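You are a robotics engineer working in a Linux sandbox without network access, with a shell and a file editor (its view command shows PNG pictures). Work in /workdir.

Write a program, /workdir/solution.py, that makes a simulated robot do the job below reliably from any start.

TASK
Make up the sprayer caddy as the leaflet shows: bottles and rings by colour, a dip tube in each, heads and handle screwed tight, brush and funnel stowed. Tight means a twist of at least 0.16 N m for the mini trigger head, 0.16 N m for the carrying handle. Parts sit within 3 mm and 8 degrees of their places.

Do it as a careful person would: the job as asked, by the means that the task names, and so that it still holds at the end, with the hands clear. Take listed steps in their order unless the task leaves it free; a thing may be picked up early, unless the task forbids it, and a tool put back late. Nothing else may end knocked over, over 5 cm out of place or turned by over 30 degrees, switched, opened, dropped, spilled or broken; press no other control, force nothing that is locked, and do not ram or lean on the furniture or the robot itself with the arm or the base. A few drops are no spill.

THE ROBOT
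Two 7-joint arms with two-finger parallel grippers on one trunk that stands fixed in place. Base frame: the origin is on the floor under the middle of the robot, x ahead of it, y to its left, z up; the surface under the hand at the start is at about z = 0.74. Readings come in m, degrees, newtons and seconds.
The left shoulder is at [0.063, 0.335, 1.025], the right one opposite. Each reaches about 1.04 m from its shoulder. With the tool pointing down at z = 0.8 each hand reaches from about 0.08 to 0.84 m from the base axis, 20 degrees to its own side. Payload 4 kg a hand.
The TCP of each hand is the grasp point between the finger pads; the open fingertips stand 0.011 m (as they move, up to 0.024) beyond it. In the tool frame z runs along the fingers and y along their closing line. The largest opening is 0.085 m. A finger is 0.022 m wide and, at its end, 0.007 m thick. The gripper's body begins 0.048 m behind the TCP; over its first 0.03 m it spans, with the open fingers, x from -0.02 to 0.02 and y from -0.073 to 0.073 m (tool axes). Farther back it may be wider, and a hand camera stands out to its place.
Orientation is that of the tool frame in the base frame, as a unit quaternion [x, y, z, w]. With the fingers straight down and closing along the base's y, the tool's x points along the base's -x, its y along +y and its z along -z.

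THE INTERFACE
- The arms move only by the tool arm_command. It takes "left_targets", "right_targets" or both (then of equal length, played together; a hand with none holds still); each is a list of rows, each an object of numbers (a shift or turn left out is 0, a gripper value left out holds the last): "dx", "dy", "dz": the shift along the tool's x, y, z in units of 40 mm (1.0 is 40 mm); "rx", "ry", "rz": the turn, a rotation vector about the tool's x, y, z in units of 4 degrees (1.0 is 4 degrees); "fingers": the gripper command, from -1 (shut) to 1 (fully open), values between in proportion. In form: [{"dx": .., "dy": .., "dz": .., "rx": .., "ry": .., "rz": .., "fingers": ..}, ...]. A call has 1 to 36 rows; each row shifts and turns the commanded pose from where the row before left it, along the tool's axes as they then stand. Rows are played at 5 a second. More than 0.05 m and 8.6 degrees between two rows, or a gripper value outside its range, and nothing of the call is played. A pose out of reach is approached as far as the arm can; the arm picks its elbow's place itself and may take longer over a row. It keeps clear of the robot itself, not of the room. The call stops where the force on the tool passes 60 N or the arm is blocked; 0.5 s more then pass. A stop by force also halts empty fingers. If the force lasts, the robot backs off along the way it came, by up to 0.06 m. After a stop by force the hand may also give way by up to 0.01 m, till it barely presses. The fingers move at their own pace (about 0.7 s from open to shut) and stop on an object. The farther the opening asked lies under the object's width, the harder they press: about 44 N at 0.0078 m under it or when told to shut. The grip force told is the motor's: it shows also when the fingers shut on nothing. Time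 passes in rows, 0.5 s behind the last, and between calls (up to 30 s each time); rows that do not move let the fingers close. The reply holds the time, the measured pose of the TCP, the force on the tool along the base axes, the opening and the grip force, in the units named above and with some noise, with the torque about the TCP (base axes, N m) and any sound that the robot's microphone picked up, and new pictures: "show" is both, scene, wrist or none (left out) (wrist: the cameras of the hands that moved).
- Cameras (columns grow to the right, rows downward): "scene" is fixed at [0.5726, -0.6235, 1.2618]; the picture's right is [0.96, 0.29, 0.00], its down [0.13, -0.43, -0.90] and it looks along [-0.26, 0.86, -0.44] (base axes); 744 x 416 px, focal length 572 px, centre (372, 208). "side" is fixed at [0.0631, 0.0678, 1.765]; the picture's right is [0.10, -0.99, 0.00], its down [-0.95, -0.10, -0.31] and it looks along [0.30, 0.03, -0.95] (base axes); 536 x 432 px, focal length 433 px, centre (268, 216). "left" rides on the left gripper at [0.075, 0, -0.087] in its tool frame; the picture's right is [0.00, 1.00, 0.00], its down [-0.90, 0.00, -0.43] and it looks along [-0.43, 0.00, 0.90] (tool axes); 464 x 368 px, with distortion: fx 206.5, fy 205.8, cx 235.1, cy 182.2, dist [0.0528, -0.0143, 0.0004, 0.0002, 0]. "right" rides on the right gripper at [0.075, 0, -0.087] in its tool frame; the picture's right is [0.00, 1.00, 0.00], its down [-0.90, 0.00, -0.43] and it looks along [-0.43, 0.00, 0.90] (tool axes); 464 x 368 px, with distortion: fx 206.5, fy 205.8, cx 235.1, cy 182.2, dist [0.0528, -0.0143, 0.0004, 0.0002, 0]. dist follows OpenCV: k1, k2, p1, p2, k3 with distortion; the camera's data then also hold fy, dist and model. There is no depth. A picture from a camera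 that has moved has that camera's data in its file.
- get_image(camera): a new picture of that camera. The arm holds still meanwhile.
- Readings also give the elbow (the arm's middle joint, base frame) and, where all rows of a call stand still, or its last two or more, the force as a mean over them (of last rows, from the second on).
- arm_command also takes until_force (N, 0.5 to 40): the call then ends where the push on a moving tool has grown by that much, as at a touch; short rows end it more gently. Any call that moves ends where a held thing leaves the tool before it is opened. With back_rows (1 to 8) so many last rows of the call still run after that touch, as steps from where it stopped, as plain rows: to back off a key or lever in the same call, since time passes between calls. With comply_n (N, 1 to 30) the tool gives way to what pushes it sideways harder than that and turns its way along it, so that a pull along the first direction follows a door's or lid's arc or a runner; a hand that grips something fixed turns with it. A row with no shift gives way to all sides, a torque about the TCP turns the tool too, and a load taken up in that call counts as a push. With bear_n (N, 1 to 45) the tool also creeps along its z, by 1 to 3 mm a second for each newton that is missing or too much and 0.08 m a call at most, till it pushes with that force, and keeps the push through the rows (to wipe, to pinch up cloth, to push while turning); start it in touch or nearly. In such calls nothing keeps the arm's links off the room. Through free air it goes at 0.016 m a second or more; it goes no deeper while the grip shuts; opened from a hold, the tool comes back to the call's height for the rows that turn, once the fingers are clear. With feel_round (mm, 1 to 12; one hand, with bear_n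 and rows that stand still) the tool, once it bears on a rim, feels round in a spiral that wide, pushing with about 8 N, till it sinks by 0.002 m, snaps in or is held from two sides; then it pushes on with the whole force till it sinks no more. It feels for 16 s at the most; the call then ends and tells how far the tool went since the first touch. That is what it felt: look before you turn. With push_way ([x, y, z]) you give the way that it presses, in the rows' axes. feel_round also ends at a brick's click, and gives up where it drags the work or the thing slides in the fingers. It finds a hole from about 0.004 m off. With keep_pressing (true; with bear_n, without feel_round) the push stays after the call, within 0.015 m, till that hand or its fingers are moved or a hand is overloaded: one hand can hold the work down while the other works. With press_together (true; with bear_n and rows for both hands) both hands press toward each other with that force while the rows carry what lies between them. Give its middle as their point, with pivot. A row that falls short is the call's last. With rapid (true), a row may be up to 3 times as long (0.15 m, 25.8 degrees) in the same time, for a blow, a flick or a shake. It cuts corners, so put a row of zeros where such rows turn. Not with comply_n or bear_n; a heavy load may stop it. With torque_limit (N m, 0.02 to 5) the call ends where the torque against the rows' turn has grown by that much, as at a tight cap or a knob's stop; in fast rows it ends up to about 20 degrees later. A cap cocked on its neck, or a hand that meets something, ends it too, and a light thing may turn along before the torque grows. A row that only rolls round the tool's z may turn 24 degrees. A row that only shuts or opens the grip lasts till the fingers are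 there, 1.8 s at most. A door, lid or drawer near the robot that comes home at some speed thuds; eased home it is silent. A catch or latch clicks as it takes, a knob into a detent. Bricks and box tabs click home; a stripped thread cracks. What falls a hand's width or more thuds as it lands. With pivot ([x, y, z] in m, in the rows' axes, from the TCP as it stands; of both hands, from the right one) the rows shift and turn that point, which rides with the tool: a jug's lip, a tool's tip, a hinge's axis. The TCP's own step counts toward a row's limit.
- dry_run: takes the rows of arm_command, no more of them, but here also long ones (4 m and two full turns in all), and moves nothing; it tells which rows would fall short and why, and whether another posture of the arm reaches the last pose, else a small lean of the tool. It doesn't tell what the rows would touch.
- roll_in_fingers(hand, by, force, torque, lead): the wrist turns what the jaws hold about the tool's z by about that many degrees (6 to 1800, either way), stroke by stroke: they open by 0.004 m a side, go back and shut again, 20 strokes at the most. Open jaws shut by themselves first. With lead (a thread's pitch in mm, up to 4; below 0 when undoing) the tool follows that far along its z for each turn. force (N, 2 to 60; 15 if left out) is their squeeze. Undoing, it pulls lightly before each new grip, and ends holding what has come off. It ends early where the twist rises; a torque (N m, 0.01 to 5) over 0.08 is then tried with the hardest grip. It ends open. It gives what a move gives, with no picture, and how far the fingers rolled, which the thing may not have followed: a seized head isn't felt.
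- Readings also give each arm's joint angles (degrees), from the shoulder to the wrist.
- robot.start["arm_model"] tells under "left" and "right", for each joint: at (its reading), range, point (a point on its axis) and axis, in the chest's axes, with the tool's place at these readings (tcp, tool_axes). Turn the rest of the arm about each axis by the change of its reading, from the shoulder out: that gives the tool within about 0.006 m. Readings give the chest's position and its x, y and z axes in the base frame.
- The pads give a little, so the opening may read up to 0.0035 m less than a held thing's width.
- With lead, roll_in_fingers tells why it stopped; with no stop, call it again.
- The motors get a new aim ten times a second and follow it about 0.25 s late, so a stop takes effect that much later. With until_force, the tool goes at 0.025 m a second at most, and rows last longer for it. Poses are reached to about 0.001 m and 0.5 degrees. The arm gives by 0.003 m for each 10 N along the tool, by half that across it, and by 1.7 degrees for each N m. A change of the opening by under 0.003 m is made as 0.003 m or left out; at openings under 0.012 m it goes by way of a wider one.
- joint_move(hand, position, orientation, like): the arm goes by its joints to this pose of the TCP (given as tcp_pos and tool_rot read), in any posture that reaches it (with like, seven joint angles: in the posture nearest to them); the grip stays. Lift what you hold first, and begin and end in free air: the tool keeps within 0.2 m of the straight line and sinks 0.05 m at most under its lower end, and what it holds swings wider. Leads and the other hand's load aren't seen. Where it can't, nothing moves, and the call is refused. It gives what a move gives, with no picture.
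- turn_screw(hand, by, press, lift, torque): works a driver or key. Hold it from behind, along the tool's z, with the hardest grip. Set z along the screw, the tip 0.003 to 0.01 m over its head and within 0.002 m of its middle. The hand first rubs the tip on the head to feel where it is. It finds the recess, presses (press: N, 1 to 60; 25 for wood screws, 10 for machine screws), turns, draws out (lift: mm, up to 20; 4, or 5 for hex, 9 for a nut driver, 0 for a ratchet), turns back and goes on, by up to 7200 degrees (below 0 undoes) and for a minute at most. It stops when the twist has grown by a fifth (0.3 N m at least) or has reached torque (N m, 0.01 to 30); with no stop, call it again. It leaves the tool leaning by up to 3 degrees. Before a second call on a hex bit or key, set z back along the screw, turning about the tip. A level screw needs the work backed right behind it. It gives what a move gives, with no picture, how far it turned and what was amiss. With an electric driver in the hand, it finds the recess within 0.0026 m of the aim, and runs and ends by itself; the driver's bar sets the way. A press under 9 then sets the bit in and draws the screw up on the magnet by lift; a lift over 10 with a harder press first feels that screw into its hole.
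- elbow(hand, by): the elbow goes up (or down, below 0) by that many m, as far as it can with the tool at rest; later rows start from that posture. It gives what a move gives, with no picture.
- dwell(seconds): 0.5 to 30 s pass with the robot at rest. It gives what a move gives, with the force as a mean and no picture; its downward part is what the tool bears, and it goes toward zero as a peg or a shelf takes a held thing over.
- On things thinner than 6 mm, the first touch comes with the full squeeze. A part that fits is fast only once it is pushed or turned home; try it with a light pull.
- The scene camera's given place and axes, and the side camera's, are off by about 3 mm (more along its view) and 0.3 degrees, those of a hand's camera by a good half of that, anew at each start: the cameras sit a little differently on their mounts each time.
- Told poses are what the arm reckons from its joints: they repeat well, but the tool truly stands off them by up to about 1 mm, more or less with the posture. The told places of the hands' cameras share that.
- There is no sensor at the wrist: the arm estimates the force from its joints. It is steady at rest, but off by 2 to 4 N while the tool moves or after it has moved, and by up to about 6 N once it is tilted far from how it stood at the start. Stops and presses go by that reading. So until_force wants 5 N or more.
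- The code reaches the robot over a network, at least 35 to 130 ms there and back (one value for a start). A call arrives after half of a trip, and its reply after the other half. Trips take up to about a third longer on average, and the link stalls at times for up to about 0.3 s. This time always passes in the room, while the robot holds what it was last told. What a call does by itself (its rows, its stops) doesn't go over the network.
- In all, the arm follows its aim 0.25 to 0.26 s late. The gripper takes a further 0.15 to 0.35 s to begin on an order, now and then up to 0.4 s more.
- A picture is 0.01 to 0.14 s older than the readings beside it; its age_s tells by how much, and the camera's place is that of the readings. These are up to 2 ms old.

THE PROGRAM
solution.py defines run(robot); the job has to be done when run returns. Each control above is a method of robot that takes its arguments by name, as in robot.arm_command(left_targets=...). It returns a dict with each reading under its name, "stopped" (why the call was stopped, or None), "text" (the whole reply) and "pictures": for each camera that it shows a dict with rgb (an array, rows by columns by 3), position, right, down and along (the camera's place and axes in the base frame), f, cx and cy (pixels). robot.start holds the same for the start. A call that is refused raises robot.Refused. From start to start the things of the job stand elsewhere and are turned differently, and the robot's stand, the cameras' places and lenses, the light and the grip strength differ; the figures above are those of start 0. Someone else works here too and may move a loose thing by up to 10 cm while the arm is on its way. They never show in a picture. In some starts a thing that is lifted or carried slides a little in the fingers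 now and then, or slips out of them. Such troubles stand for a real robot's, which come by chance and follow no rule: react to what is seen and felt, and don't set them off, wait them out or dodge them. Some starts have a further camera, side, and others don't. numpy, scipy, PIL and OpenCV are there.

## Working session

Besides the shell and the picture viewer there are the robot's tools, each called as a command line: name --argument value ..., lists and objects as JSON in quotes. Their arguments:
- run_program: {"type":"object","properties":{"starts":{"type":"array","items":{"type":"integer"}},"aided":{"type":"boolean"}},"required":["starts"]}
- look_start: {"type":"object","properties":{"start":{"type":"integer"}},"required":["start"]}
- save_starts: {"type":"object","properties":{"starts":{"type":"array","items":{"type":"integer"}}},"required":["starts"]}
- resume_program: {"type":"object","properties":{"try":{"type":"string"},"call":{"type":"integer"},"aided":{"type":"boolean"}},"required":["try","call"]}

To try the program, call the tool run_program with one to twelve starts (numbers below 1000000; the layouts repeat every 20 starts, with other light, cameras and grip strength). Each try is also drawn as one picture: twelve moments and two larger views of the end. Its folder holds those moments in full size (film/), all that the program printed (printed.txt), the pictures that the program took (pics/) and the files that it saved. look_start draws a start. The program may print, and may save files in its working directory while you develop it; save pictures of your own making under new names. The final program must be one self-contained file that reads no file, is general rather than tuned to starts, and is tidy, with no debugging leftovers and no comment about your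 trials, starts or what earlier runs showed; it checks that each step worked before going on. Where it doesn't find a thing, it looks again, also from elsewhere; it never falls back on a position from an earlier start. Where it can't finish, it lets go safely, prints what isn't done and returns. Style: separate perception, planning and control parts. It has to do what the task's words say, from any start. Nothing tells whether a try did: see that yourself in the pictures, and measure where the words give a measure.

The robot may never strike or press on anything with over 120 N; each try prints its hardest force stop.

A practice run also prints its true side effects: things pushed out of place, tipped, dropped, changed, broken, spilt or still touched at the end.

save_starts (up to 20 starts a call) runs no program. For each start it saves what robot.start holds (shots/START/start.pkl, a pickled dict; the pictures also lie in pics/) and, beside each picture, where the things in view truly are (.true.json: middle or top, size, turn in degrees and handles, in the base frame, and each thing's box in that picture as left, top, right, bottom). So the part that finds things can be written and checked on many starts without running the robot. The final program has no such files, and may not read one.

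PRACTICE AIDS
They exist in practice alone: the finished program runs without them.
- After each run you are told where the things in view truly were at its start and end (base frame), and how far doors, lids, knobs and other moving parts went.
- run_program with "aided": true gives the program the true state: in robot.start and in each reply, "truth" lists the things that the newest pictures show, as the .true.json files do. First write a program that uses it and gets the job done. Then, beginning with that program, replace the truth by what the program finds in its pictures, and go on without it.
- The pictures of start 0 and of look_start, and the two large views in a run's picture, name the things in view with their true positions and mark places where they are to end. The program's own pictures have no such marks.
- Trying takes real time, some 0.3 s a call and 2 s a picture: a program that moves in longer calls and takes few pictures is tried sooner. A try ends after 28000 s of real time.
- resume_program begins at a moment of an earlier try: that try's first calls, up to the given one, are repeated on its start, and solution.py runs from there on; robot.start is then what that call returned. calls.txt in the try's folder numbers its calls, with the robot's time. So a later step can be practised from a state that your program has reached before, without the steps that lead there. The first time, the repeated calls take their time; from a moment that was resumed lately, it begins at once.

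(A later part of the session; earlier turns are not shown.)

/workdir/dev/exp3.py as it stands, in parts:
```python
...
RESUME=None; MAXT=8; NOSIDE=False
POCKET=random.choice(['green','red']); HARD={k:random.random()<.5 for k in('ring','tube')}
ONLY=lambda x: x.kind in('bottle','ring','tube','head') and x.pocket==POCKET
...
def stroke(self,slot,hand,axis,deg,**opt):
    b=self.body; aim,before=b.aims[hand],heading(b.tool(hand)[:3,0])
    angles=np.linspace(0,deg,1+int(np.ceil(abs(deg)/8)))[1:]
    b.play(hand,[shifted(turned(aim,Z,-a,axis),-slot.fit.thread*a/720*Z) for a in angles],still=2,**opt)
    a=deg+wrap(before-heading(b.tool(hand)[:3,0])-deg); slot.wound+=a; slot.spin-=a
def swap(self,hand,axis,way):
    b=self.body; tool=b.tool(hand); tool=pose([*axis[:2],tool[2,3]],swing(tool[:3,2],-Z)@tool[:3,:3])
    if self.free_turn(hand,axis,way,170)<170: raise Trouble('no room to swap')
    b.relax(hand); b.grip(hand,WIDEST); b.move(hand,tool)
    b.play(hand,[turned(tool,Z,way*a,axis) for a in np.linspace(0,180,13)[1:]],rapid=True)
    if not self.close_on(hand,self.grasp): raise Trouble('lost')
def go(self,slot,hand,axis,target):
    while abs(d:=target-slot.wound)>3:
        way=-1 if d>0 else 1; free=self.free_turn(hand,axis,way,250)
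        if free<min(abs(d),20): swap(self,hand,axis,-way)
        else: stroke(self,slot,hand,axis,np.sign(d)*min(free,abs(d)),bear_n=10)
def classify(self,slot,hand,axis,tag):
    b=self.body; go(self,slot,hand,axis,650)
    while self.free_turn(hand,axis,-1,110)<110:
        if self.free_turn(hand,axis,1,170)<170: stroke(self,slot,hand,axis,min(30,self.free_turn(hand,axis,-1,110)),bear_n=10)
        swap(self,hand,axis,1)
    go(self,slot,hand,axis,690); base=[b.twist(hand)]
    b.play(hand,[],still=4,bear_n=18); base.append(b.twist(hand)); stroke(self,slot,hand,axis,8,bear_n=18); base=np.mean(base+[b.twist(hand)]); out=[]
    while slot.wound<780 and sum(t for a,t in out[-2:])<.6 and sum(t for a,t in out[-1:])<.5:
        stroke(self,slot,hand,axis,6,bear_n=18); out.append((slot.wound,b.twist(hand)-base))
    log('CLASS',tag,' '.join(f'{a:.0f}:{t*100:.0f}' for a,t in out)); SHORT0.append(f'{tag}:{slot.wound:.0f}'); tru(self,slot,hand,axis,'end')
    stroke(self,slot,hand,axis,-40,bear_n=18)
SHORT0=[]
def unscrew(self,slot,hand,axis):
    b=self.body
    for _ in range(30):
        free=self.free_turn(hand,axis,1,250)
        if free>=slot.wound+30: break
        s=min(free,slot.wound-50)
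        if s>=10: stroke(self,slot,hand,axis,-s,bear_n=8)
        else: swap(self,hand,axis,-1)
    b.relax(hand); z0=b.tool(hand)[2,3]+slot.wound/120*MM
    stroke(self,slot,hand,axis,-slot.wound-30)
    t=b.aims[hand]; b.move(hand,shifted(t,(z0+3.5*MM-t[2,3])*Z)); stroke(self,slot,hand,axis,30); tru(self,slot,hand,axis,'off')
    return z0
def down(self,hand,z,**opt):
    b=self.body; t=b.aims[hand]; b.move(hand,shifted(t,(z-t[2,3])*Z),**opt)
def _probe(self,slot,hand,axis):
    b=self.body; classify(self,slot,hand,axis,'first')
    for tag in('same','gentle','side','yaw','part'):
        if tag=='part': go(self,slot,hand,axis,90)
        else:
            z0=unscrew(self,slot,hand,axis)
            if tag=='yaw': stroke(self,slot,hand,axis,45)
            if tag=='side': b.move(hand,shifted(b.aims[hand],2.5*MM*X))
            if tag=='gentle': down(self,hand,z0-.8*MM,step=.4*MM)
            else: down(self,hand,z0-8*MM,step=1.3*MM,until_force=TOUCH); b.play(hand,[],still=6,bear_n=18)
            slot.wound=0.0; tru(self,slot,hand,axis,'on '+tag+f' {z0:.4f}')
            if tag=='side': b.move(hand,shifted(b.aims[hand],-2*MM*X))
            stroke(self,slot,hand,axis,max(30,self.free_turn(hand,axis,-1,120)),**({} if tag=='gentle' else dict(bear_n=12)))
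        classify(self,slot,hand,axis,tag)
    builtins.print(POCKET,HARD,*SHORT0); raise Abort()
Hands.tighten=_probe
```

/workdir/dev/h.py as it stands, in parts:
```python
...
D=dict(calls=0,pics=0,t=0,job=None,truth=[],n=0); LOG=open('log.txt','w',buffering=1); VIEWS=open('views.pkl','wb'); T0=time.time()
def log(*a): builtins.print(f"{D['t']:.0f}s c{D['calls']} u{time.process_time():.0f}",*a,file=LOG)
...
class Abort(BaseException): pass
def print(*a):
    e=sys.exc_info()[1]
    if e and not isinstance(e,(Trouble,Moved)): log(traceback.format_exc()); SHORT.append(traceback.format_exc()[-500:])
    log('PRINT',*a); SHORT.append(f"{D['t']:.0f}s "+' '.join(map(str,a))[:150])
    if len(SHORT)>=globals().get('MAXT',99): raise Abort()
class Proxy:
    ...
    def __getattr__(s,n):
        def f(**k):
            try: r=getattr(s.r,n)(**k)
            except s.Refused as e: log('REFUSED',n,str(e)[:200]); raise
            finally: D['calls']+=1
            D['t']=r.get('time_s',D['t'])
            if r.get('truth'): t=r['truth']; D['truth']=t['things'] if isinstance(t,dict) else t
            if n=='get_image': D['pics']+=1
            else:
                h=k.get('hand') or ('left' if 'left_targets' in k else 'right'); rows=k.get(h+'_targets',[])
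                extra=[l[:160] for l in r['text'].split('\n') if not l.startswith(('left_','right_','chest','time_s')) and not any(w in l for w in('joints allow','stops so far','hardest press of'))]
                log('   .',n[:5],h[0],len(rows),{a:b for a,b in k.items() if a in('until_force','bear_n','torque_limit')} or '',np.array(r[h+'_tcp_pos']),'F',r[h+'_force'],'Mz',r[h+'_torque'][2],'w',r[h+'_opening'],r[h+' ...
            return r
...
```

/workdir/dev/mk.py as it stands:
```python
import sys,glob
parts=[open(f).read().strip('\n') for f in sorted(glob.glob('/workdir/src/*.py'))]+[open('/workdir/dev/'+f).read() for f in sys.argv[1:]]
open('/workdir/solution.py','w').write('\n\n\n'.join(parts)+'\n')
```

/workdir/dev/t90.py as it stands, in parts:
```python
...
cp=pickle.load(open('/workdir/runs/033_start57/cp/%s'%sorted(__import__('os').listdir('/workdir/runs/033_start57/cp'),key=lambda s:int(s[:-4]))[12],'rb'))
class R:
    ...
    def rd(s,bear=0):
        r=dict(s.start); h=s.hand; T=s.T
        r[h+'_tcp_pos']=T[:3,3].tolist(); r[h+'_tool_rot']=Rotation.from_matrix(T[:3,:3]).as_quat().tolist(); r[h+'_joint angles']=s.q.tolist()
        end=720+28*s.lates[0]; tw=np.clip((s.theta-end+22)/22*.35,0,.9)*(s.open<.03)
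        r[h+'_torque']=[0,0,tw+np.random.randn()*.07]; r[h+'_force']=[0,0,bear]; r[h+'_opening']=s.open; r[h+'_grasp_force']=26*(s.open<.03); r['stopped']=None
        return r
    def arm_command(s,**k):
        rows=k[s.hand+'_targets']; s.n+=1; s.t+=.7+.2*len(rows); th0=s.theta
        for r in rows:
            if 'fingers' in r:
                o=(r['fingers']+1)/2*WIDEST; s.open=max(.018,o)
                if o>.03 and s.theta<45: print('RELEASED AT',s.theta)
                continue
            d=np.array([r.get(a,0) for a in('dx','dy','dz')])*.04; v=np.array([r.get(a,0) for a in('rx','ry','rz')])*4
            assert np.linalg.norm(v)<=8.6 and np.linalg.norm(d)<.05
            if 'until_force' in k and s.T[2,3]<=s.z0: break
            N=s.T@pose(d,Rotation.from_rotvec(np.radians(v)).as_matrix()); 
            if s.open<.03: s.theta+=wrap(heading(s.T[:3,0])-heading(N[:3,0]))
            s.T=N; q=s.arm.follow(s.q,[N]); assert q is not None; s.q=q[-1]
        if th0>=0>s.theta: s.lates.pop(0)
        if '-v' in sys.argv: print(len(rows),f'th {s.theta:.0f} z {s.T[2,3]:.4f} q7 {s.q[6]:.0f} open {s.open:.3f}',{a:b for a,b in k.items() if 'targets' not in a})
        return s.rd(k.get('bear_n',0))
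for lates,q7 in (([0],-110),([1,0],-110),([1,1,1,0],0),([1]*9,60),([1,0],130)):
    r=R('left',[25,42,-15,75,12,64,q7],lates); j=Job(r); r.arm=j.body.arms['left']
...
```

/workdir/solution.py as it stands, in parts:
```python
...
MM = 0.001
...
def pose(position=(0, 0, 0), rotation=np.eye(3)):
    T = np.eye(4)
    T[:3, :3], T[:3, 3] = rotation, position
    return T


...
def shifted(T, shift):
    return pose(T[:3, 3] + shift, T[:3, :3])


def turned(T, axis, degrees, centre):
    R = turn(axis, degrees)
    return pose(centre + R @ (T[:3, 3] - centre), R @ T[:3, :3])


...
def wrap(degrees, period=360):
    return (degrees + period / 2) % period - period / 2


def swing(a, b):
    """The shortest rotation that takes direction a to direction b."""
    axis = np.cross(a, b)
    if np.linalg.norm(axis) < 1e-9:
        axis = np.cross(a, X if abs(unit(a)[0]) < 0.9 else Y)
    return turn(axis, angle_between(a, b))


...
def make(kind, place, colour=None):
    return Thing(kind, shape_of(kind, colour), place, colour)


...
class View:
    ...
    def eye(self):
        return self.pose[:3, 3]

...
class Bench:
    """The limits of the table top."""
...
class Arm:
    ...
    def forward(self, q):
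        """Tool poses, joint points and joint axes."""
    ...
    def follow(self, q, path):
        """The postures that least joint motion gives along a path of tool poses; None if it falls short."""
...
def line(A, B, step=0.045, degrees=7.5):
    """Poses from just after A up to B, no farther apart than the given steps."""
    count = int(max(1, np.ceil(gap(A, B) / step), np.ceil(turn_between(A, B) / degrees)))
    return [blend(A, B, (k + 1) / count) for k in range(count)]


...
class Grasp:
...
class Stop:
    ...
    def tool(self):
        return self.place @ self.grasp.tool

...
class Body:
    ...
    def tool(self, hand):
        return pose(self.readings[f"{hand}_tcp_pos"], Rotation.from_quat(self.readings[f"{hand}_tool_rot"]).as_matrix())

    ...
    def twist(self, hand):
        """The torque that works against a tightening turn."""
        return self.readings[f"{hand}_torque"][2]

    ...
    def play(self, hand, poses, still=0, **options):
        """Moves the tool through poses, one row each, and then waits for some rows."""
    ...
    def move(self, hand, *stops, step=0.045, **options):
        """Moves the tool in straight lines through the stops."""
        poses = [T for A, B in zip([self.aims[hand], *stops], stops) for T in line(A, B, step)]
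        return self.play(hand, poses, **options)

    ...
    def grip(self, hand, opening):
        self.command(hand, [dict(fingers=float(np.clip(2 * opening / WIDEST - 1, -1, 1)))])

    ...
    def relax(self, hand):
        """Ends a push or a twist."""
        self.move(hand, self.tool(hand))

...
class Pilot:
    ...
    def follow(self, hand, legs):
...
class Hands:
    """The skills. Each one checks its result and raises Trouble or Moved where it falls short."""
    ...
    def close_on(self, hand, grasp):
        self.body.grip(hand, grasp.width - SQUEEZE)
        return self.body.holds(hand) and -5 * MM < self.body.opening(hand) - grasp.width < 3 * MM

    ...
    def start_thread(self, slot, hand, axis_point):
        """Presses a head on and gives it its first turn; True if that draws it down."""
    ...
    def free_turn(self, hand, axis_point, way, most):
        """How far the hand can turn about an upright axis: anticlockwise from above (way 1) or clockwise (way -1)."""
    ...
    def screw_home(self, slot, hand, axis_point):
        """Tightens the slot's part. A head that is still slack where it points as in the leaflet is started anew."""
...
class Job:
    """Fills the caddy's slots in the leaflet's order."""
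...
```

```bash
cd /workdir && python3 - <<'E'
s=open('dev/exp3.py').read()
head=s[:s.index('def classify')].replace("HARD={k:random.random()<.5 for k in('ring','tube')}","HARD={}")
head+='''
SHORT0=[]
def yaw_now(self,hand):
    self.body.robot.get_image(camera=hand)
    k=[t['yaw'] for t in D['truth'] if t['name'].endswith('caddy')]
    return k[0] if k else None
def ready(self,slot,hand,axis):
    go(self,slot,hand,axis,650)
    while self.free_turn(hand,axis,-1,100)<100:
        if self.free_turn(hand,axis,1,170)<170: stroke(self,slot,hand,axis,min(30,self.free_turn(hand,axis,-1,110)),bear_n=10)
        swap(self,hand,axis,1)
    go(self,slot,hand,axis,685)
def probe(self,slot,hand,axis,tag,n=18):
    b=self.body; stroke(self,slot,hand,axis,max(2,690-slot.wound),bear_n=n); base=[b.twist(hand)]
    stroke(self,slot,hand,axis,4,bear_n=n); base=np.mean(base+[b.twist(hand)]); out=[]
    for target in(715,719,723):
        stroke(self,slot,hand,axis,target-slot.wound,bear_n=n); out.append(b.twist(hand)-base)
        if out[-1]>.42: break
    F=np.round(b.readings[hand+'_force']).astype(int).tolist(); z=b.tool(hand)[2,3]
    stroke(self,slot,hand,axis,685-slot.wound,bear_n=n)
    y=yaw_now(self,hand); d=0
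    if y is not None and D.get('yaw') is not None: d=wrap(y-D['yaw']); slot.wound+=d
    if y is not None: D['yaw']=y
    log('CLASS',tag,' '.join(f'{t*100:.0f}' for t in out),F,f'{z:.4f} caddy {d}'); SHORT0.append(f'{tag}:{np.mean(out)*100:.0f}')
def _probe(self,slot,hand,axis):
    b=self.body; D['yaw']=yaw_now(self,hand); ready(self,slot,hand,axis); b.play(hand,[],still=3,bear_n=18); probe(self,slot,hand,axis,'first')
    cheap=['reopen','+x','-x','+y','-y','lift','nopush','push35','tiltx','tilty','rest','spin']; random.shuffle(cheap)
    for tag in cheap+['b540','b360','b540','b360','b200','b360','b540']:
        if D['t']>700: break
        n=18; undo=None; t=b.aims[hand]; p=np.array([*axis[:2],.84])
        if tag=='reopen': b.relax(hand); b.grip(hand,.04); self.close_on(hand,self.grasp)
        elif tag[0] in'+-':
            v=int(tag[0]+'1')*2.2*MM*(X if tag[1]=='x' else Y); b.move(hand,shifted(t,v)); undo=lambda:b.move(hand,shifted(b.aims[hand],-v))
        elif tag=='lift': b.relax(hand); t=b.tool(hand); b.move(hand,shifted(t,7*MM*Z)); b.move(hand,t,step=2*MM)
        elif tag=='nopush': n=2
        elif tag=='push35': n=35
        elif tag[:4]=='tilt':
            a=X if tag[4]=='x' else Y; b.move(hand,turned(t,a,2.5,b.tool(hand)[:3,3])); undo=lambda:b.move(hand,turned(b.aims[hand],a,-2.5,b.tool(hand)[:3,3]))
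        elif tag=='rest':
            stroke(self,slot,hand,axis,712-slot.wound,bear_n=18); b.relax(hand); b.grip(hand,.04); b.robot.dwell(seconds=3); self.close_on(hand,self.grasp); stroke(self,slot,hand,axis,685-slot.wound,bear_n=18)
        elif tag=='spin':
            back=min(self.free_turn(hand,axis,1,100),100)
            if back>=10: stroke(self,slot,hand,axis,-back,bear_n=8); stroke(self,slot,hand,axis,back,bear_n=12)
            tag+=str(back)
        else: go(self,slot,hand,axis,int(tag[1:])); ready(self,slot,hand,axis)
        b.play(hand,[],still=3,bear_n=n); probe(self,slot,hand,axis,tag,n)
        if undo: undo()
    builtins.print(POCKET,*SHORT0); raise Abort()
Hands.screw_home=_probe
'''
open('dev/exp4.py','w').write(head)
E
python3 dev/mk.py exp4.py h.py && python3 - <<'E'
s=open('/workdir/solution.py').read()
# bound the experiment's length whatever happens
s=s.replace("            D['t']=r.get('time_s',D['t'])\n","            D['t']=r.get('time_s',D['t'])\n            if D['t']>760: builtins.print(POCKET,*SHORT0); raise Abort()\n")
open('/workdir/solution.py','w').write(s)
E
grep -c "D\['t'\]>760" solution.py; python3 -c "import solution" && cat > /tmp/mock4.py <<'E'
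import re
src=open('/workdir/dev/t90.py').read()
src=src[:src.index('for lates,q7 in')]
exec(src)
R.get_image=lambda s,**k:{}; R.dwell=lambda s,**k:{}
r=R('left',[25,42,-15,75,12,64,-110],[1]*9); j=Job(r); r.arm=j.body.arms['left']
T=r.arm.forward(r.q); T=T[0] if isinstance(T,tuple) else T; T=np.array(T).reshape(-1,4,4)[-1]
goal=pose([.54,.055,.896],swing(T[:3,2],-Z)@T[:3,:3]); r.q=r.arm.follow(r.q,line(T,goal,.01))[-1]; r.T=goal; r.z0=.896
j.body.readings=r.rd(); j.body.aims['left']=goal
j.scene.bench=Bench(cp['wall'],cp.get('edge')); j.scene.things=[make(k,P,c) for k,P,c,h in cp['things']]
slot=[s for s in j.scene.slots if s.kind=='head'][0]; j.hands.grasp=Grasp(np.eye(4),.018,0,True); ax=goal[:3,3]
j.hands.start_thread(slot,'left',ax)
try: j.hands.screw_home(slot,'left',ax)
except S.Abort: print('ok',r.t)
E
sed -i 's/assert np.linalg.norm(v)<=8.6 and/assert (k.get("rapid") or np.linalg.norm(v)<=8.6) and/' dev/t90.py; (cd /tmp && python3 /tmp/mock4.py)
```

```text
1
red first:-3 +x:-4 +y:4 nopush:-2 reopen:4 lift:4 spin100:-6 rest:-10 -x:6 tiltx:4 push35:-2 tilty:9 -y:4 b540:2 b360:4 b540:-0 b360:1 b200:-1 b360:-4 b540:-7
```

run_program --starts '[41,42,43,44,45,46,47,49,50,51,57,59]' --aided true

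```text
start 41: the program ran to its end; ended at 728 s after 435 calls; force stops 1, the hardest at 60 N; side effects: none; picture: runs/038_start41/film.png
truly, at the start (base frame, m): sprayer caddy middle [0.535, 0.205, 0.765], turned -66.0 degrees; blue square bottle middle [0.407, 0.527, 0.79], turned -144.0 degrees; blue neck ring middle [0.362, 0.214, 0.744], turned 90.0 degrees; dip tube middle [0.595, -0.113, 0.799], turned 91.0 degrees; red square bottle middle [0.412, 0.404, 0.79], turned -36.0 degrees; red neck ring middle [0.322, 0.347, 0.744], turned 127.0 degrees; dip tube middle [0.559, -0.113, 0.799], turned 91.0 degrees; yellow square bottle middle [0.551, 0.377, 0.79], turned -96.0 degrees; yellow neck ring middle [0.379, 0.137, 0.744], turned 1.0 degrees; dip tube middle [0.523, -0.114, 0.799], turned 91.0 degrees; green square bottle middle [0.53, 0.461, 0.79], turned 33.0 degrees; green neck ring middle [0.34, 0.286, 0.744], turned -32.0 degrees; dip tube middle [0.487, -0.114, 0.799], turned 91.0 degrees; neck brush middle [0.447, -0.115, 0.798], turned 91.0 degrees; mini funnel middle [0.397, -0.115, 0.78], turned 91.0 degrees; mini trigger head middle [0.536, -0.004, 0.753], turned -53.0 degrees
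truly, at the end (base frame, m): sprayer caddy middle [0.538, 0.204, 0.765], turned -65.0 degrees; blue square bottle middle [0.407, 0.527, 0.79], turned -144.0 degrees; blue neck ring middle [0.362, 0.214, 0.744], turned 90.0 degrees; dip tube middle [0.595, -0.113, 0.799], turned 91.0 degrees; red square bottle middle [0.412, 0.404, 0.79], turned -36.0 degrees; red neck ring middle [0.322, 0.347, 0.744], turned 127.0 degrees; dip tube middle [0.559, -0.113, 0.799], turned 91.0 degrees; yellow square bottle middle [0.551, 0.377, 0.79], turned -96.0 degrees; yellow neck ring middle [0.379, 0.137, 0.744], turned 1.0 degrees; dip tube middle [0.523, -0.114, 0.799], turned 91.0 degrees; green square bottle middle [0.513, 0.138, 0.796], turned 26.0 degrees; green neck ring middle [0.513, 0.137, 0.828], turned -48.0 degrees; dip tube middle [0.513, 0.138, 0.812], turned 102.0 degrees; neck brush middle [0.447, -0.115, 0.798], turned 91.0 degrees; mini funnel middle [0.397, -0.115, 0.78], turned 91.0 degrees; mini trigger head middle [0.536, -0.004, 0.753], turned -53.0 degrees
green first:12 -y:16 rest:12 push35:32 tilty:17 lift:8 tiltx:27 -x:12 +y:17 spin100:-6 +x:8 reopen:4 nopush:14 b540:-0 b360:34 b540:36 b360:36 b200:-3 b360:3
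 
sim 728 cpu 46 real 1714 calls 435 mem 168

start 42: the program ran to its end; ended at 761 s after 447 calls; force stops 1, the hardest at 60 N; side effects: cd head0 is still touched; picture: runs/038_start42/film.png
truly, at the start (base frame, m): sprayer caddy middle [0.566, 0.142, 0.765], turned -79.0 degrees; blue square bottle middle [0.4, 0.456, 0.79], turned 164.0 degrees; blue neck ring middle [0.391, 0.126, 0.744], turned -143.0 degrees; dip tube middle [0.631, -0.158, 0.799], turned 88.0 degrees; red square bottle middle [0.41, 0.189, 0.79], turned 13.0 degrees; red neck ring middle [0.368, 0.352, 0.744], turned 9.0 degrees; dip tube middle [0.595, -0.156, 0.799], turned 88.0 degrees; yellow square bottle middle [0.507, 0.294, 0.79], turned -71.0 degrees; yellow neck ring middle [0.34, 0.062, 0.744], turned -150.0 degrees; dip tube middle [0.559, -0.155, 0.799], turned 88.0 degrees; green square bottle middle [0.491, 0.405, 0.79], turned 136.0 degrees; green neck ring middle [0.34, 0.19, 0.744], turned -21.0 degrees; dip tube middle [0.523, -0.154, 0.799], turned 88.0 degrees; neck brush middle [0.483, -0.153, 0.798], turned 88.0 degrees; mini funnel middle [0.395, -0.143, 0.772], turned -2.0 degrees; mini trigger head middle [0.62, -0.037, 0.761], turned -113.0 degrees
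truly, at the end (base frame, m): sprayer caddy middle [0.561, 0.125, 0.765], turned -68.0 degrees; blue square bottle middle [0.4, 0.456, 0.79], turned 164.0 degrees; blue neck ring middle [0.391, 0.126, 0.744], turned -143.0 degrees; dip tube middle [0.631, -0.158, 0.799], turned 88.0 degrees; red square bottle middle [0.627, 0.099, 0.796], turned 22.0 degrees; red neck ring middle [0.627, 0.099, 0.828], turned -22.0 degrees; dip tube middle [0.595, -0.156, 0.799], turned 88.0 degrees; yellow square bottle middle [0.507, 0.294, 0.79], turned -71.0 degrees; yellow neck ring middle [0.34, 0.062, 0.744], turned -150.0 degrees; dip tube middle [0.559, -0.155, 0.799], turned 88.0 degrees; green square bottle middle [0.491, 0.405, 0.79], turned 136.0 degrees; green neck ring middle [0.34, 0.19, 0.744], turned -21.0 degrees; dip tube middle [0.627, 0.1, 0.812], turned -49.0 degrees; neck brush middle [0.483, -0.153, 0.798], turned 88.0 degrees; mini funnel middle [0.395, -0.143, 0.772], turned -2.0 degrees; mini trigger head middle [0.622, 0.108, 0.858], turned -62.0 degrees
red first:18 push35:12 +y:5 +x:-1 nopush:11 -x:-1 tilty:20 lift:18 tiltx:9 -y:-4 reopen:-4 rest:20 spin100:10 b540:-6 b360:10 b540:16 b360:12
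red first:18 push35:12 +y:5 +x:-1 nopush:11 -x:-1 tilty:20 lift:18 tiltx:9 -y:-4 reopen:-4 rest:20 spin100:10 b540:-6 b360:10 b540:16 b360:12
 
sim 761 cpu 50 real 1806 calls 447 mem 167

start 43: the program ran to its end; ended at 732 s after 434 calls; force stops 0; side effects: none; picture: runs/038_start43/film.png
truly, at the start (base frame, m): sprayer caddy middle [0.525, 0.15, 0.765], turned -90.0 degrees; blue square bottle middle [0.379, 0.448, 0.79], turned -163.0 degrees; blue neck ring middle [0.334, 0.165, 0.744], turned -132.0 degrees; dip tube middle [0.597, -0.114, 0.799], turned 93.0 degrees; red square bottle middle [0.432, 0.345, 0.79], turned -41.0 degrees; red neck ring middle [0.364, 0.309, 0.744], turned -98.0 degrees; dip tube middle [0.561, -0.116, 0.799], turned 93.0 degrees; yellow square bottle middle [0.577, 0.319, 0.79], turned 59.0 degrees; yellow neck ring middle [0.319, 0.101, 0.744], turned 50.0 degrees; dip tube middle [0.525, -0.118, 0.799], turned 93.0 degrees; green square bottle middle [0.527, 0.403, 0.79], turned 39.0 degrees; green neck ring middle [0.421, 0.277, 0.744], turned -74.0 degrees; dip tube middle [0.489, -0.12, 0.799], turned 93.0 degrees; neck brush middle [0.449, -0.122, 0.798], turned 93.0 degrees; mini funnel middle [0.368, -0.1, 0.774], turned 167.0 degrees; mini trigger head middle [0.65, -0.02, 0.752], turned 47.0 degrees
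truly, at the end (base frame, m): sprayer caddy middle [0.526, 0.15, 0.765], turned -90.0 degrees; blue square bottle middle [0.379, 0.448, 0.79], turned -163.0 degrees; blue neck ring middle [0.334, 0.165, 0.744], turned -132.0 degrees; dip tube middle [0.597, -0.114, 0.799], turned 93.0 degrees; red square bottle middle [0.577, 0.1, 0.796], turned -90.0 degrees; red neck ring middle [0.577, 0.099, 0.828], turned -118.0 degrees; dip tube middle [0.561, -0.116, 0.799], turned 93.0 degrees; yellow square bottle middle [0.577, 0.319, 0.79], turned 59.0 degrees; yellow neck ring middle [0.319, 0.101, 0.744], turned 50.0 degrees; dip tube middle [0.525, -0.118, 0.799], turned 93.0 degrees; green square bottle middle [0.527, 0.403, 0.79], turned 39.0 degrees; green neck ring middle [0.421, 0.277, 0.744], turned -74.0 degrees; dip tube middle [0.577, 0.099, 0.812], turned 104.0 degrees; neck brush middle [0.449, -0.122, 0.798], turned 93.0 degrees; mini funnel middle [0.368, -0.1, 0.774], turned 167.0 degrees; mini trigger head middle [0.65, -0.02, 0.752], turned 47.0 degrees
red first:6 tiltx:29 reopen:13 push35:-6 -y:-6 +x:13 rest:16 nopush:20 tilty:21 spin100:5 +y:20 -x:13 lift:2 b540:-10 b360:6 b540:-4 b360:9 b200:11
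 
sim 732 cpu 47 real 1774 calls 434 mem 165

start 44: the program ran to its end; ended at 709 s after 409 calls; force stops 1, the hardest at 60 N; side effects: none; picture: runs/038_start44/film.png
truly, at the start (base frame, m): sprayer caddy middle [0.552, 0.173, 0.765], turned 88.0 degrees; blue square bottle middle [0.425, 0.49, 0.79], turned -106.0 degrees; blue neck ring middle [0.316, 0.135, 0.744], turned -168.0 degrees; dip tube middle [0.66, -0.09, 0.799], turned 93.0 degrees; red square bottle middle [0.357, 0.236, 0.79], turned -179.0 degrees; red neck ring middle [0.331, 0.348, 0.744], turned -17.0 degrees; dip tube middle [0.624, -0.092, 0.799], turned 93.0 degrees; yellow square bottle middle [0.551, 0.315, 0.79], turned -62.0 degrees; yellow neck ring middle [0.418, 0.087, 0.744], turned -91.0 degrees; dip tube middle [0.588, -0.094, 0.799], turned 93.0 degrees; green square bottle middle [0.435, 0.305, 0.79], turned 164.0 degrees; green neck ring middle [0.399, 0.395, 0.744], turned 67.0 degrees; dip tube middle [0.552, -0.097, 0.799], turned 93.0 degrees; neck brush middle [0.512, -0.099, 0.798], turned 93.0 degrees; mini funnel middle [0.462, -0.102, 0.78], turned 93.0 degrees; mini trigger head middle [0.649, 0.021, 0.752], turned 86.0 degrees
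truly, at the end (base frame, m): sprayer caddy middle [0.553, 0.172, 0.765], turned 88.0 degrees; blue square bottle middle [0.425, 0.49, 0.79], turned -106.0 degrees; blue neck ring middle [0.316, 0.135, 0.744], turned -168.0 degrees; dip tube middle [0.66, -0.09, 0.799], turned 93.0 degrees; red square bottle middle [0.505, 0.224, 0.796], turned -180.0 degrees; red neck ring middle [0.505, 0.224, 0.828], turned -23.0 degrees; dip tube middle [0.624, -0.092, 0.799], turned 93.0 degrees; yellow square bottle middle [0.551, 0.315, 0.79], turned -62.0 degrees; yellow neck ring middle [0.418, 0.087, 0.744], turned -91.0 degrees; dip tube middle [0.588, -0.094, 0.799], turned 93.0 degrees; green square bottle middle [0.435, 0.305, 0.79], turned 164.0 degrees; green neck ring middle [0.399, 0.395, 0.744], turned 67.0 degrees; dip tube middle [0.505, 0.225, 0.812], turned 120.0 degrees; neck brush middle [0.512, -0.099, 0.798], turned 93.0 degrees; mini funnel middle [0.462, -0.102, 0.78], turned 93.0 degrees; mini trigger head middle [0.649, 0.021, 0.752], turned 86.0 degrees
red first:43 +x:48 -x:33 -y:40 tilty:46 spin100:48 +y:48 nopush:46 reopen:43 rest:33 lift:51 push35:49 tiltx:-7 b540:44 b360:42 b540:46 b360:50 b200:35
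 
sim 709 cpu 49 real 1620 calls 409 mem 168

start 45: the program ran to its end; ended at 734 s after 439 calls; force stops 0; side effects: none; picture: runs/038_start45/film.png
truly, at the start (base frame, m): sprayer caddy middle [0.538, 0.086, 0.765], turned -92.0 degrees; blue square bottle middle [0.454, 0.432, 0.79], turned 125.0 degrees; blue neck ring middle [0.41, 0.159, 0.744], turned 76.0 degrees; dip tube middle [0.61, -0.195, 0.799], turned 90.0 degrees; red square bottle middle [0.433, 0.268, 0.79], turned -62.0 degrees; red neck ring middle [0.483, 0.334, 0.744], turned 93.0 degrees; dip tube middle [0.574, -0.195, 0.799], turned 90.0 degrees; yellow square bottle middle [0.51, 0.223, 0.79], turned -113.0 degrees; yellow neck ring middle [0.393, 0.078, 0.744], turned 61.0 degrees; dip tube middle [0.538, -0.195, 0.799], turned 90.0 degrees; green square bottle middle [0.534, 0.403, 0.79], turned -50.0 degrees; green neck ring middle [0.338, 0.227, 0.744], turned 165.0 degrees; dip tube middle [0.502, -0.195, 0.799], turned 90.0 degrees; neck brush middle [0.462, -0.195, 0.798], turned 90.0 degrees; mini funnel middle [0.358, -0.233, 0.772], turned 94.0 degrees; mini trigger head middle [0.63, -0.101, 0.752], turned -171.0 degrees
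truly, at the end (base frame, m): sprayer caddy middle [0.54, 0.086, 0.765], turned -92.0 degrees; blue square bottle middle [0.454, 0.432, 0.79], turned 125.0 degrees; blue neck ring middle [0.41, 0.159, 0.744], turned 76.0 degrees; dip tube middle [0.61, -0.195, 0.799], turned 90.0 degrees; red square bottle middle [0.589, 0.034, 0.796], turned -91.0 degrees; red neck ring middle [0.589, 0.034, 0.828], turned 40.0 degrees; dip tube middle [0.574, -0.195, 0.799], turned 90.0 degrees; yellow square bottle middle [0.51, 0.223, 0.79], turned -113.0 degrees; yellow neck ring middle [0.393, 0.078, 0.744], turned 61.0 degrees; dip tube middle [0.538, -0.195, 0.799], turned 90.0 degrees; green square bottle middle [0.534, 0.403, 0.79], turned -50.0 degrees; green neck ring middle [0.338, 0.227, 0.744], turned 165.0 degrees; dip tube middle [0.589, 0.034, 0.812], turned 89.0 degrees; neck brush middle [0.462, -0.195, 0.798], turned 90.0 degrees; mini funnel middle [0.358, -0.233, 0.772], turned 94.0 degrees; mini trigger head middle [0.584, 0.042, 0.859], turned -56.0 degrees
red first:-3 nopush:3 +y:4 -y:5 -x:2 spin100:33 push35:3 reopen:-5 rest:13 lift:6 tiltx:1 +x:18 tilty:6 b540:18 b360:-3 b540:5 b360:32 b200:1
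 
sim 734 cpu 46 real 1695 calls 439 mem 163

start 46: the program ran to its end; ended at 736 s after 436 calls; force stops 1, the hardest at 60 N; side effects: none; picture: runs/038_start46/film.png
truly, at the start (base frame, m): sprayer caddy middle [0.475, 0.1, 0.765], turned -90.0 degrees; blue square bottle middle [0.33, 0.39, 0.79], turned 85.0 degrees; blue neck ring middle [0.268, 0.126, 0.744], turned -78.0 degrees; dip tube middle [0.57, -0.202, 0.799], turned 89.0 degrees; red square bottle middle [0.408, 0.299, 0.79], turned 140.0 degrees; red neck ring middle [0.272, 0.291, 0.744], turned -74.0 degrees; dip tube middle [0.534, -0.202, 0.799], turned 89.0 degrees; yellow square bottle middle [0.516, 0.235, 0.79], turned 120.0 degrees; yellow neck ring middle [0.34, 0.113, 0.744], turned 106.0 degrees; dip tube middle [0.498, -0.201, 0.799], turned 89.0 degrees; green square bottle middle [0.442, 0.396, 0.79], turned 36.0 degrees; green neck ring middle [0.333, 0.236, 0.744], turned 101.0 degrees; dip tube middle [0.462, -0.2, 0.799], turned 89.0 degrees; neck brush middle [0.422, -0.2, 0.798], turned 89.0 degrees; mini funnel middle [0.357, -0.154, 0.772], turned 11.0 degrees; mini trigger head middle [0.502, -0.031, 0.756], turned 161.0 degrees
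truly, at the end (base frame, m): sprayer caddy middle [0.495, 0.112, 0.765], turned -104.0 degrees; blue square bottle middle [0.33, 0.39, 0.79], turned 85.0 degrees; blue neck ring middle [0.268, 0.126, 0.744], turned -78.0 degrees; dip tube middle [0.57, -0.202, 0.799], turned 89.0 degrees; red square bottle middle [0.532, 0.051, 0.796], turned 77.0 degrees; red neck ring middle [0.532, 0.051, 0.828], turned -118.0 degrees; dip tube middle [0.534, -0.202, 0.799], turned 89.0 degrees; yellow square bottle middle [0.516, 0.235, 0.79], turned 120.0 degrees; yellow neck ring middle [0.34, 0.113, 0.744], turned 106.0 degrees; dip tube middle [0.498, -0.201, 0.799], turned 89.0 degrees; green square bottle middle [0.442, 0.396, 0.79], turned 36.0 degrees; green neck ring middle [0.333, 0.236, 0.744], turned 101.0 degrees; dip tube middle [0.532, 0.051, 0.812], turned 40.0 degrees; neck brush middle [0.422, -0.2, 0.798], turned 89.0 degrees; mini funnel middle [0.357, -0.154, 0.772], turned 11.0 degrees; mini trigger head middle [0.494, -0.028, 0.753], turned 149.0 degrees
red first:13 -x:46 tiltx:20 +y:33 reopen:13 push35:26 -y:14 lift:19 tilty:7 nopush:6 rest:36 +x:28 spin100:45 b540:43 b360:5 b540:12 b360:7 b200:9
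 
sim 736 cpu 52 real 1726 calls 436 mem 167

start 47: the program ran to its end; ended at 722 s after 428 calls; force stops 1, the hardest at 60 N; side effects: none; picture: runs/038_start47/film.png
truly, at the start (base frame, m): sprayer caddy middle [0.565, 0.144, 0.765], turned -110.0 degrees; blue square bottle middle [0.471, 0.411, 0.79], turned -144.0 degrees; blue neck ring middle [0.349, 0.149, 0.744], turned -94.0 degrees; dip tube middle [0.584, -0.208, 0.799], turned 89.0 degrees; red square bottle middle [0.425, 0.312, 0.79], turned 88.0 degrees; red neck ring middle [0.382, 0.232, 0.744], turned 4.0 degrees; dip tube middle [0.548, -0.207, 0.799], turned 89.0 degrees; yellow square bottle middle [0.506, 0.307, 0.79], turned 34.0 degrees; yellow neck ring middle [0.399, 0.059, 0.744], turned 34.0 degrees; dip tube middle [0.512, -0.207, 0.799], turned 89.0 degrees; green square bottle middle [0.542, 0.434, 0.79], turned 17.0 degrees; green neck ring middle [0.407, 0.126, 0.744], turned 169.0 degrees; dip tube middle [0.476, -0.207, 0.799], turned 89.0 degrees; neck brush middle [0.436, -0.206, 0.798], turned 89.0 degrees; mini funnel middle [0.389, -0.163, 0.772], turned -103.0 degrees; mini trigger head middle [0.63, -0.027, 0.756], turned 180.0 degrees
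truly, at the end (base frame, m): sprayer caddy middle [0.612, 0.148, 0.765], turned -149.0 degrees; blue square bottle middle [0.471, 0.411, 0.79], turned -144.0 degrees; blue neck ring middle [0.349, 0.149, 0.744], turned -94.0 degrees; dip tube middle [0.584, -0.208, 0.799], turned 89.0 degrees; red square bottle middle [0.596, 0.08, 0.796], turned 32.0 degrees; red neck ring middle [0.595, 0.079, 0.828], turned -62.0 degrees; dip tube middle [0.548, -0.207, 0.799], turned 89.0 degrees; yellow square bottle middle [0.506, 0.307, 0.79], turned 34.0 degrees; yellow neck ring middle [0.399, 0.059, 0.744], turned 34.0 degrees; dip tube middle [0.512, -0.207, 0.799], turned 89.0 degrees; green square bottle middle [0.542, 0.434, 0.79], turned 17.0 degrees; green neck ring middle [0.407, 0.126, 0.744], turned 169.0 degrees; dip tube middle [0.596, 0.079, 0.812], turned 163.0 degrees; neck brush middle [0.436, -0.206, 0.798], turned 89.0 degrees; mini funnel middle [0.389, -0.163, 0.772], turned -103.0 degrees; mini trigger head middle [0.63, -0.027, 0.756], turned 179.0 degrees
red first:36 tilty:31 tiltx:43 +x:33 spin100:36 rest:48 reopen:44 nopush:11 push35:42 -y:30 -x:46 lift:44 +y:43 b540:3 b360:47 b540:54 b360:38 b200:-3
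 
sim 722 cpu 48 real 1722 calls 428 mem 164

start 49: the program ran to its end; ended at 718 s after 451 calls; force stops 0; side effects: none; picture: runs/038_start49/film.png
truly, at the start (base frame, m): sprayer caddy middle [0.475, 0.1, 0.765], turned -90.0 degrees; blue square bottle middle [0.394, 0.321, 0.79], turned 71.0 degrees; blue neck ring middle [0.317, 0.143, 0.744], turned -61.0 degrees; dip tube middle [0.557, -0.211, 0.799], turned 91.0 degrees; red square bottle middle [0.393, 0.24, 0.79], turned 155.0 degrees; red neck ring middle [0.319, 0.327, 0.744], turned 129.0 degrees; dip tube middle [0.521, -0.211, 0.799], turned 91.0 degrees; yellow square bottle middle [0.477, 0.287, 0.79], turned 19.0 degrees; yellow neck ring middle [0.284, -0.005, 0.744], turned -99.0 degrees; dip tube middle [0.485, -0.212, 0.799], turned 91.0 degrees; green square bottle middle [0.358, 0.393, 0.79], turned 10.0 degrees; green neck ring middle [0.232, 0.123, 0.744], turned -33.0 degrees; dip tube middle [0.449, -0.212, 0.799], turned 91.0 degrees; neck brush middle [0.409, -0.213, 0.798], turned 91.0 degrees; mini funnel middle [0.32, -0.186, 0.772], turned -24.0 degrees; mini trigger head middle [0.576, -0.04, 0.752], turned 115.0 degrees
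truly, at the end (base frame, m): sprayer caddy middle [0.477, 0.099, 0.765], turned -90.0 degrees; blue square bottle middle [0.394, 0.321, 0.79], turned 71.0 degrees; blue neck ring middle [0.317, 0.143, 0.744], turned -61.0 degrees; dip tube middle [0.557, -0.211, 0.799], turned 91.0 degrees; red square bottle middle [0.528, 0.048, 0.796], turned -180.0 degrees; red neck ring middle [0.528, 0.047, 0.828], turned 85.0 degrees; dip tube middle [0.521, -0.211, 0.799], turned 91.0 degrees; yellow square bottle middle [0.477, 0.287, 0.79], turned 19.0 degrees; yellow neck ring middle [0.284, -0.005, 0.744], turned -99.0 degrees; dip tube middle [0.485, -0.212, 0.799], turned 91.0 degrees; green square bottle middle [0.358, 0.393, 0.79], turned 10.0 degrees; green neck ring middle [0.232, 0.123, 0.744], turned -33.0 degrees; dip tube middle [0.528, 0.047, 0.812], turned 50.0 degrees; neck brush middle [0.409, -0.213, 0.798], turned 91.0 degrees; mini funnel middle [0.32, -0.186, 0.772], turned -24.0 degrees; mini trigger head middle [0.576, -0.04, 0.752], turned 115.0 degrees
red first:1 tiltx:0 rest:22 tilty:-1 push35:1 lift:2 nopush:12 -x:13 -y:17 spin100:5 +x:8 +y:7 reopen:4 b540:4 b360:1 b540:14 b360:4
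149s Trouble: the red ring slipped out of the right hand.
182s Not where it was: red ring. 
sim 718 cpu 51 real 1698 calls 451 mem 167

start 50: the program ran to its end; ended at 729 s after 432 calls; force stops 0; side effects: none; picture: runs/038_start50/film.png
truly, at the start (base frame, m): sprayer caddy middle [0.575, 0.1, 0.765], turned -90.0 degrees; blue square bottle middle [0.533, 0.426, 0.79], turned 89.0 degrees; blue neck ring middle [0.405, 0.065, 0.744], turned -57.0 degrees; dip tube middle [0.602, -0.188, 0.799], turned 90.0 degrees; red square bottle middle [0.446, 0.295, 0.79], turned 98.0 degrees; red neck ring middle [0.493, 0.366, 0.744], turned 179.0 degrees; dip tube middle [0.566, -0.188, 0.799], turned 90.0 degrees; yellow square bottle middle [0.594, 0.257, 0.79], turned -165.0 degrees; yellow neck ring middle [0.36, 0.13, 0.744], turned 27.0 degrees; dip tube middle [0.53, -0.188, 0.799], turned 90.0 degrees; green square bottle middle [0.605, 0.386, 0.79], turned 159.0 degrees; green neck ring middle [0.53, 0.266, 0.744], turned -19.0 degrees; dip tube middle [0.494, -0.187, 0.799], turned 90.0 degrees; neck brush middle [0.454, -0.187, 0.798], turned 90.0 degrees; mini funnel middle [0.404, -0.187, 0.78], turned 90.0 degrees; mini trigger head middle [0.638, -0.092, 0.764], turned -28.0 degrees
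truly, at the end (base frame, m): sprayer caddy middle [0.579, 0.101, 0.765], turned -91.0 degrees; blue square bottle middle [0.533, 0.426, 0.79], turned 89.0 degrees; blue neck ring middle [0.405, 0.065, 0.744], turned -57.0 degrees; dip tube middle [0.602, -0.188, 0.799], turned 90.0 degrees; red square bottle middle [0.628, 0.05, 0.796], turned 91.0 degrees; red neck ring middle [0.627, 0.05, 0.828], turned 148.0 degrees; dip tube middle [0.566, -0.188, 0.799], turned 90.0 degrees; yellow square bottle middle [0.594, 0.257, 0.79], turned -165.0 degrees; yellow neck ring middle [0.36, 0.13, 0.744], turned 27.0 degrees; dip tube middle [0.53, -0.188, 0.799], turned 90.0 degrees; green square bottle middle [0.605, 0.386, 0.79], turned 159.0 degrees; green neck ring middle [0.53, 0.266, 0.744], turned -19.0 degrees; dip tube middle [0.628, 0.05, 0.812], turned -169.0 degrees; neck brush middle [0.454, -0.187, 0.798], turned 90.0 degrees; mini funnel middle [0.404, -0.187, 0.78], turned 90.0 degrees; mini trigger head middle [0.638, -0.092, 0.764], turned -28.0 degrees
red first:6 spin100:8 tilty:6 reopen:2 +x:10 nopush:12 +y:12 rest:16 -x:4 push35:8 lift:2 tiltx:9 -y:4 b540:14 b360:7 b540:4 b360:-5 b200:30
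 
sim 729 cpu 44 real 1692 calls 432 mem 164

start 51: the program ran to its end; ended at 761 s after 472 calls; force stops 0; side effects: cd head0 is still touched; picture: runs/038_start51/film.png
truly, at the start (base frame, m): sprayer caddy middle [0.568, 0.109, 0.765], turned -89.0 degrees; blue square bottle middle [0.445, 0.375, 0.79], turned 66.0 degrees; blue neck ring middle [0.398, 0.111, 0.744], turned -164.0 degrees; dip tube middle [0.622, -0.191, 0.799], turned 86.0 degrees; red square bottle middle [0.516, 0.332, 0.79], turned 23.0 degrees; red neck ring middle [0.378, 0.253, 0.744], turned -151.0 degrees; dip tube middle [0.586, -0.189, 0.799], turned 86.0 degrees; yellow square bottle middle [0.681, 0.249, 0.79], turned -38.0 degrees; yellow neck ring middle [0.365, 0.002, 0.744], turned -165.0 degrees; dip tube middle [0.55, -0.187, 0.799], turned 86.0 degrees; green square bottle middle [0.586, 0.271, 0.79], turned 15.0 degrees; green neck ring middle [0.51, 0.265, 0.744], turned 123.0 degrees; dip tube middle [0.514, -0.184, 0.799], turned 86.0 degrees; neck brush middle [0.474, -0.182, 0.798], turned 86.0 degrees; mini funnel middle [0.403, -0.217, 0.772], turned 4.0 degrees; mini trigger head middle [0.663, -0.046, 0.752], turned -89.0 degrees
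truly, at the end (base frame, m): sprayer caddy middle [0.57, 0.11, 0.765], turned -89.0 degrees; blue square bottle middle [0.445, 0.375, 0.79], turned 66.0 degrees; blue neck ring middle [0.398, 0.111, 0.744], turned -164.0 degrees; dip tube middle [0.622, -0.191, 0.799], turned 86.0 degrees; red square bottle middle [0.516, 0.332, 0.79], turned 23.0 degrees; red neck ring middle [0.378, 0.253, 0.744], turned -151.0 degrees; dip tube middle [0.586, -0.189, 0.799], turned 86.0 degrees; yellow square bottle middle [0.683, 0.251, 0.79], turned -37.0 degrees; yellow neck ring middle [0.365, 0.002, 0.744], turned -165.0 degrees; dip tube middle [0.55, -0.187, 0.799], turned 86.0 degrees; green square bottle middle [0.521, 0.059, 0.796], turned -91.0 degrees; green neck ring middle [0.521, 0.059, 0.828], turned 102.0 degrees; dip tube middle [0.521, 0.059, 0.812], turned 20.0 degrees; neck brush middle [0.474, -0.182, 0.798], turned 86.0 degrees; mini funnel middle [0.403, -0.217, 0.772], turned 4.0 degrees; mini trigger head middle [0.516, 0.068, 0.859], turned -57.0 degrees
green first:1 -x:10 +x:7 nopush:-2 -y:1 spin100:12 +y:10 push35:4 lift:6 rest:12 reopen:12 tiltx:11 tilty:7 b540:7 b360:-1 b540:4 b360:17
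green first:1 -x:10 +x:7 nopush:-2 -y:1 spin100:12 +y:10 push35:4 lift:6 rest:12 reopen:12 tiltx:11 tilty:7 b540:7 b360:-1 b540:4 b360:17
101s Trouble: the green bottle slipped out of the left hand. 
sim 761 cpu 53 real 1694 calls 472 mem 163

start 57: the program ran to its end; ended at 727 s after 436 calls; force stops 1, the hardest at 60 N; side effects: none; picture: runs/038_start57/film.png
truly, at the start (base frame, m): sprayer caddy middle [0.593, 0.102, 0.765], turned -93.0 degrees; blue square bottle middle [0.446, 0.276, 0.79], turned 31.0 degrees; blue neck ring middle [0.403, 0.107, 0.744], turned 141.0 degrees; dip tube middle [0.659, -0.192, 0.799], turned 87.0 degrees; red square bottle middle [0.527, 0.255, 0.79], turned 32.0 degrees; red neck ring middle [0.416, 0.356, 0.744], turned -164.0 degrees; dip tube middle [0.624, -0.19, 0.799], turned 87.0 degrees; yellow square bottle middle [0.625, 0.246, 0.79], turned -160.0 degrees; yellow neck ring middle [0.37, 0.027, 0.744], turned 130.0 degrees; dip tube middle [0.588, -0.189, 0.799], turned 87.0 degrees; green square bottle middle [0.7, 0.31, 0.79], turned 19.0 degrees; green neck ring middle [0.442, 0.201, 0.744], turned -51.0 degrees; dip tube middle [0.552, -0.187, 0.799], turned 87.0 degrees; neck brush middle [0.512, -0.185, 0.798], turned 87.0 degrees; mini funnel middle [0.462, -0.182, 0.78], turned 87.0 degrees; mini trigger head middle [0.712, -0.099, 0.752], turned -96.0 degrees
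truly, at the end (base frame, m): sprayer caddy middle [0.595, 0.102, 0.765], turned -93.0 degrees; blue square bottle middle [0.446, 0.276, 0.79], turned 31.0 degrees; blue neck ring middle [0.403, 0.107, 0.744], turned 141.0 degrees; dip tube middle [0.659, -0.192, 0.799], turned 87.0 degrees; red square bottle middle [0.643, 0.049, 0.796], turned 0.0 degrees; red neck ring middle [0.643, 0.05, 0.828], turned 142.0 degrees; dip tube middle [0.624, -0.19, 0.799], turned 87.0 degrees; yellow square bottle middle [0.625, 0.246, 0.79], turned -160.0 degrees; yellow neck ring middle [0.37, 0.027, 0.744], turned 130.0 degrees; dip tube middle [0.588, -0.189, 0.799], turned 87.0 degrees; green square bottle middle [0.7, 0.31, 0.79], turned 19.0 degrees; green neck ring middle [0.442, 0.201, 0.744], turned -51.0 degrees; dip tube middle [0.643, 0.049, 0.812], turned -31.0 degrees; neck brush middle [0.512, -0.185, 0.798], turned 87.0 degrees; mini funnel middle [0.462, -0.182, 0.78], turned 87.0 degrees; mini trigger head middle [0.712, -0.099, 0.752], turned -96.0 degrees
red first:6 reopen:5 nopush:11 +y:1 -y:-1 +x:8 rest:17 tiltx:-6 lift:9 tilty:7 push35:2 spin100:15 -x:9 b540:3 b360:14 b540:1 b360:7 b200:38
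 
sim 728 cpu 43 real 1640 calls 436 mem 162

start 59: the program ran to its end; ended at 751 s after 451 calls; force stops 1, the hardest at 60 N; side effects: none; picture: runs/038_start59/film.png
truly, at the start (base frame, m): sprayer caddy middle [0.518, 0.192, 0.765], turned -89.0 degrees; blue square bottle middle [0.375, 0.45, 0.79], turned 41.0 degrees; blue neck ring middle [0.344, 0.144, 0.744], turned 23.0 degrees; dip tube middle [0.634, -0.077, 0.799], turned 94.0 degrees; red square bottle middle [0.438, 0.355, 0.79], turned -94.0 degrees; red neck ring middle [0.374, 0.297, 0.744], turned 131.0 degrees; dip tube middle [0.598, -0.08, 0.799], turned 94.0 degrees; yellow square bottle middle [0.611, 0.366, 0.79], turned -72.0 degrees; yellow neck ring middle [0.277, 0.088, 0.744], turned 51.0 degrees; dip tube middle [0.562, -0.083, 0.799], turned 94.0 degrees; green square bottle middle [0.454, 0.433, 0.79], turned 124.0 degrees; green neck ring middle [0.362, 0.215, 0.744], turned 12.0 degrees; dip tube middle [0.526, -0.085, 0.799], turned 94.0 degrees; neck brush middle [0.486, -0.088, 0.798], turned 94.0 degrees; mini funnel middle [0.405, -0.056, 0.753], turned -88.0 degrees; mini trigger head middle [0.67, 0.034, 0.752], turned -82.0 degrees
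truly, at the end (base frame, m): sprayer caddy middle [0.519, 0.191, 0.765], turned -88.0 degrees; blue square bottle middle [0.375, 0.45, 0.79], turned 41.0 degrees; blue neck ring middle [0.344, 0.144, 0.744], turned 23.0 degrees; dip tube middle [0.634, -0.077, 0.799], turned 94.0 degrees; red square bottle middle [0.438, 0.355, 0.79], turned -94.0 degrees; red neck ring middle [0.374, 0.297, 0.744], turned 131.0 degrees; dip tube middle [0.598, -0.08, 0.799], turned 94.0 degrees; yellow square bottle middle [0.611, 0.366, 0.79], turned -72.0 degrees; yellow neck ring middle [0.277, 0.088, 0.744], turned 51.0 degrees; dip tube middle [0.562, -0.083, 0.799], turned 94.0 degrees; green square bottle middle [0.471, 0.139, 0.796], turned 92.0 degrees; green neck ring middle [0.471, 0.14, 0.828], turned 9.0 degrees; dip tube middle [0.471, 0.14, 0.812], turned 96.0 degrees; neck brush middle [0.486, -0.088, 0.798], turned 94.0 degrees; mini funnel middle [0.405, -0.056, 0.753], turned -88.0 degrees; mini trigger head middle [0.67, 0.034, 0.752], turned -82.0 degrees
green first:35 -x:30 tilty:32 push35:42 spin100:42 reopen:12 nopush:12 -y:0 rest:36 tiltx:44 lift:50 +y:0 +x:6 b540:8 b360:13 b540:5 b360:2 b200:15 b360:28
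 
sim 751 cpu 45 real 1827 calls 451 mem 167
```

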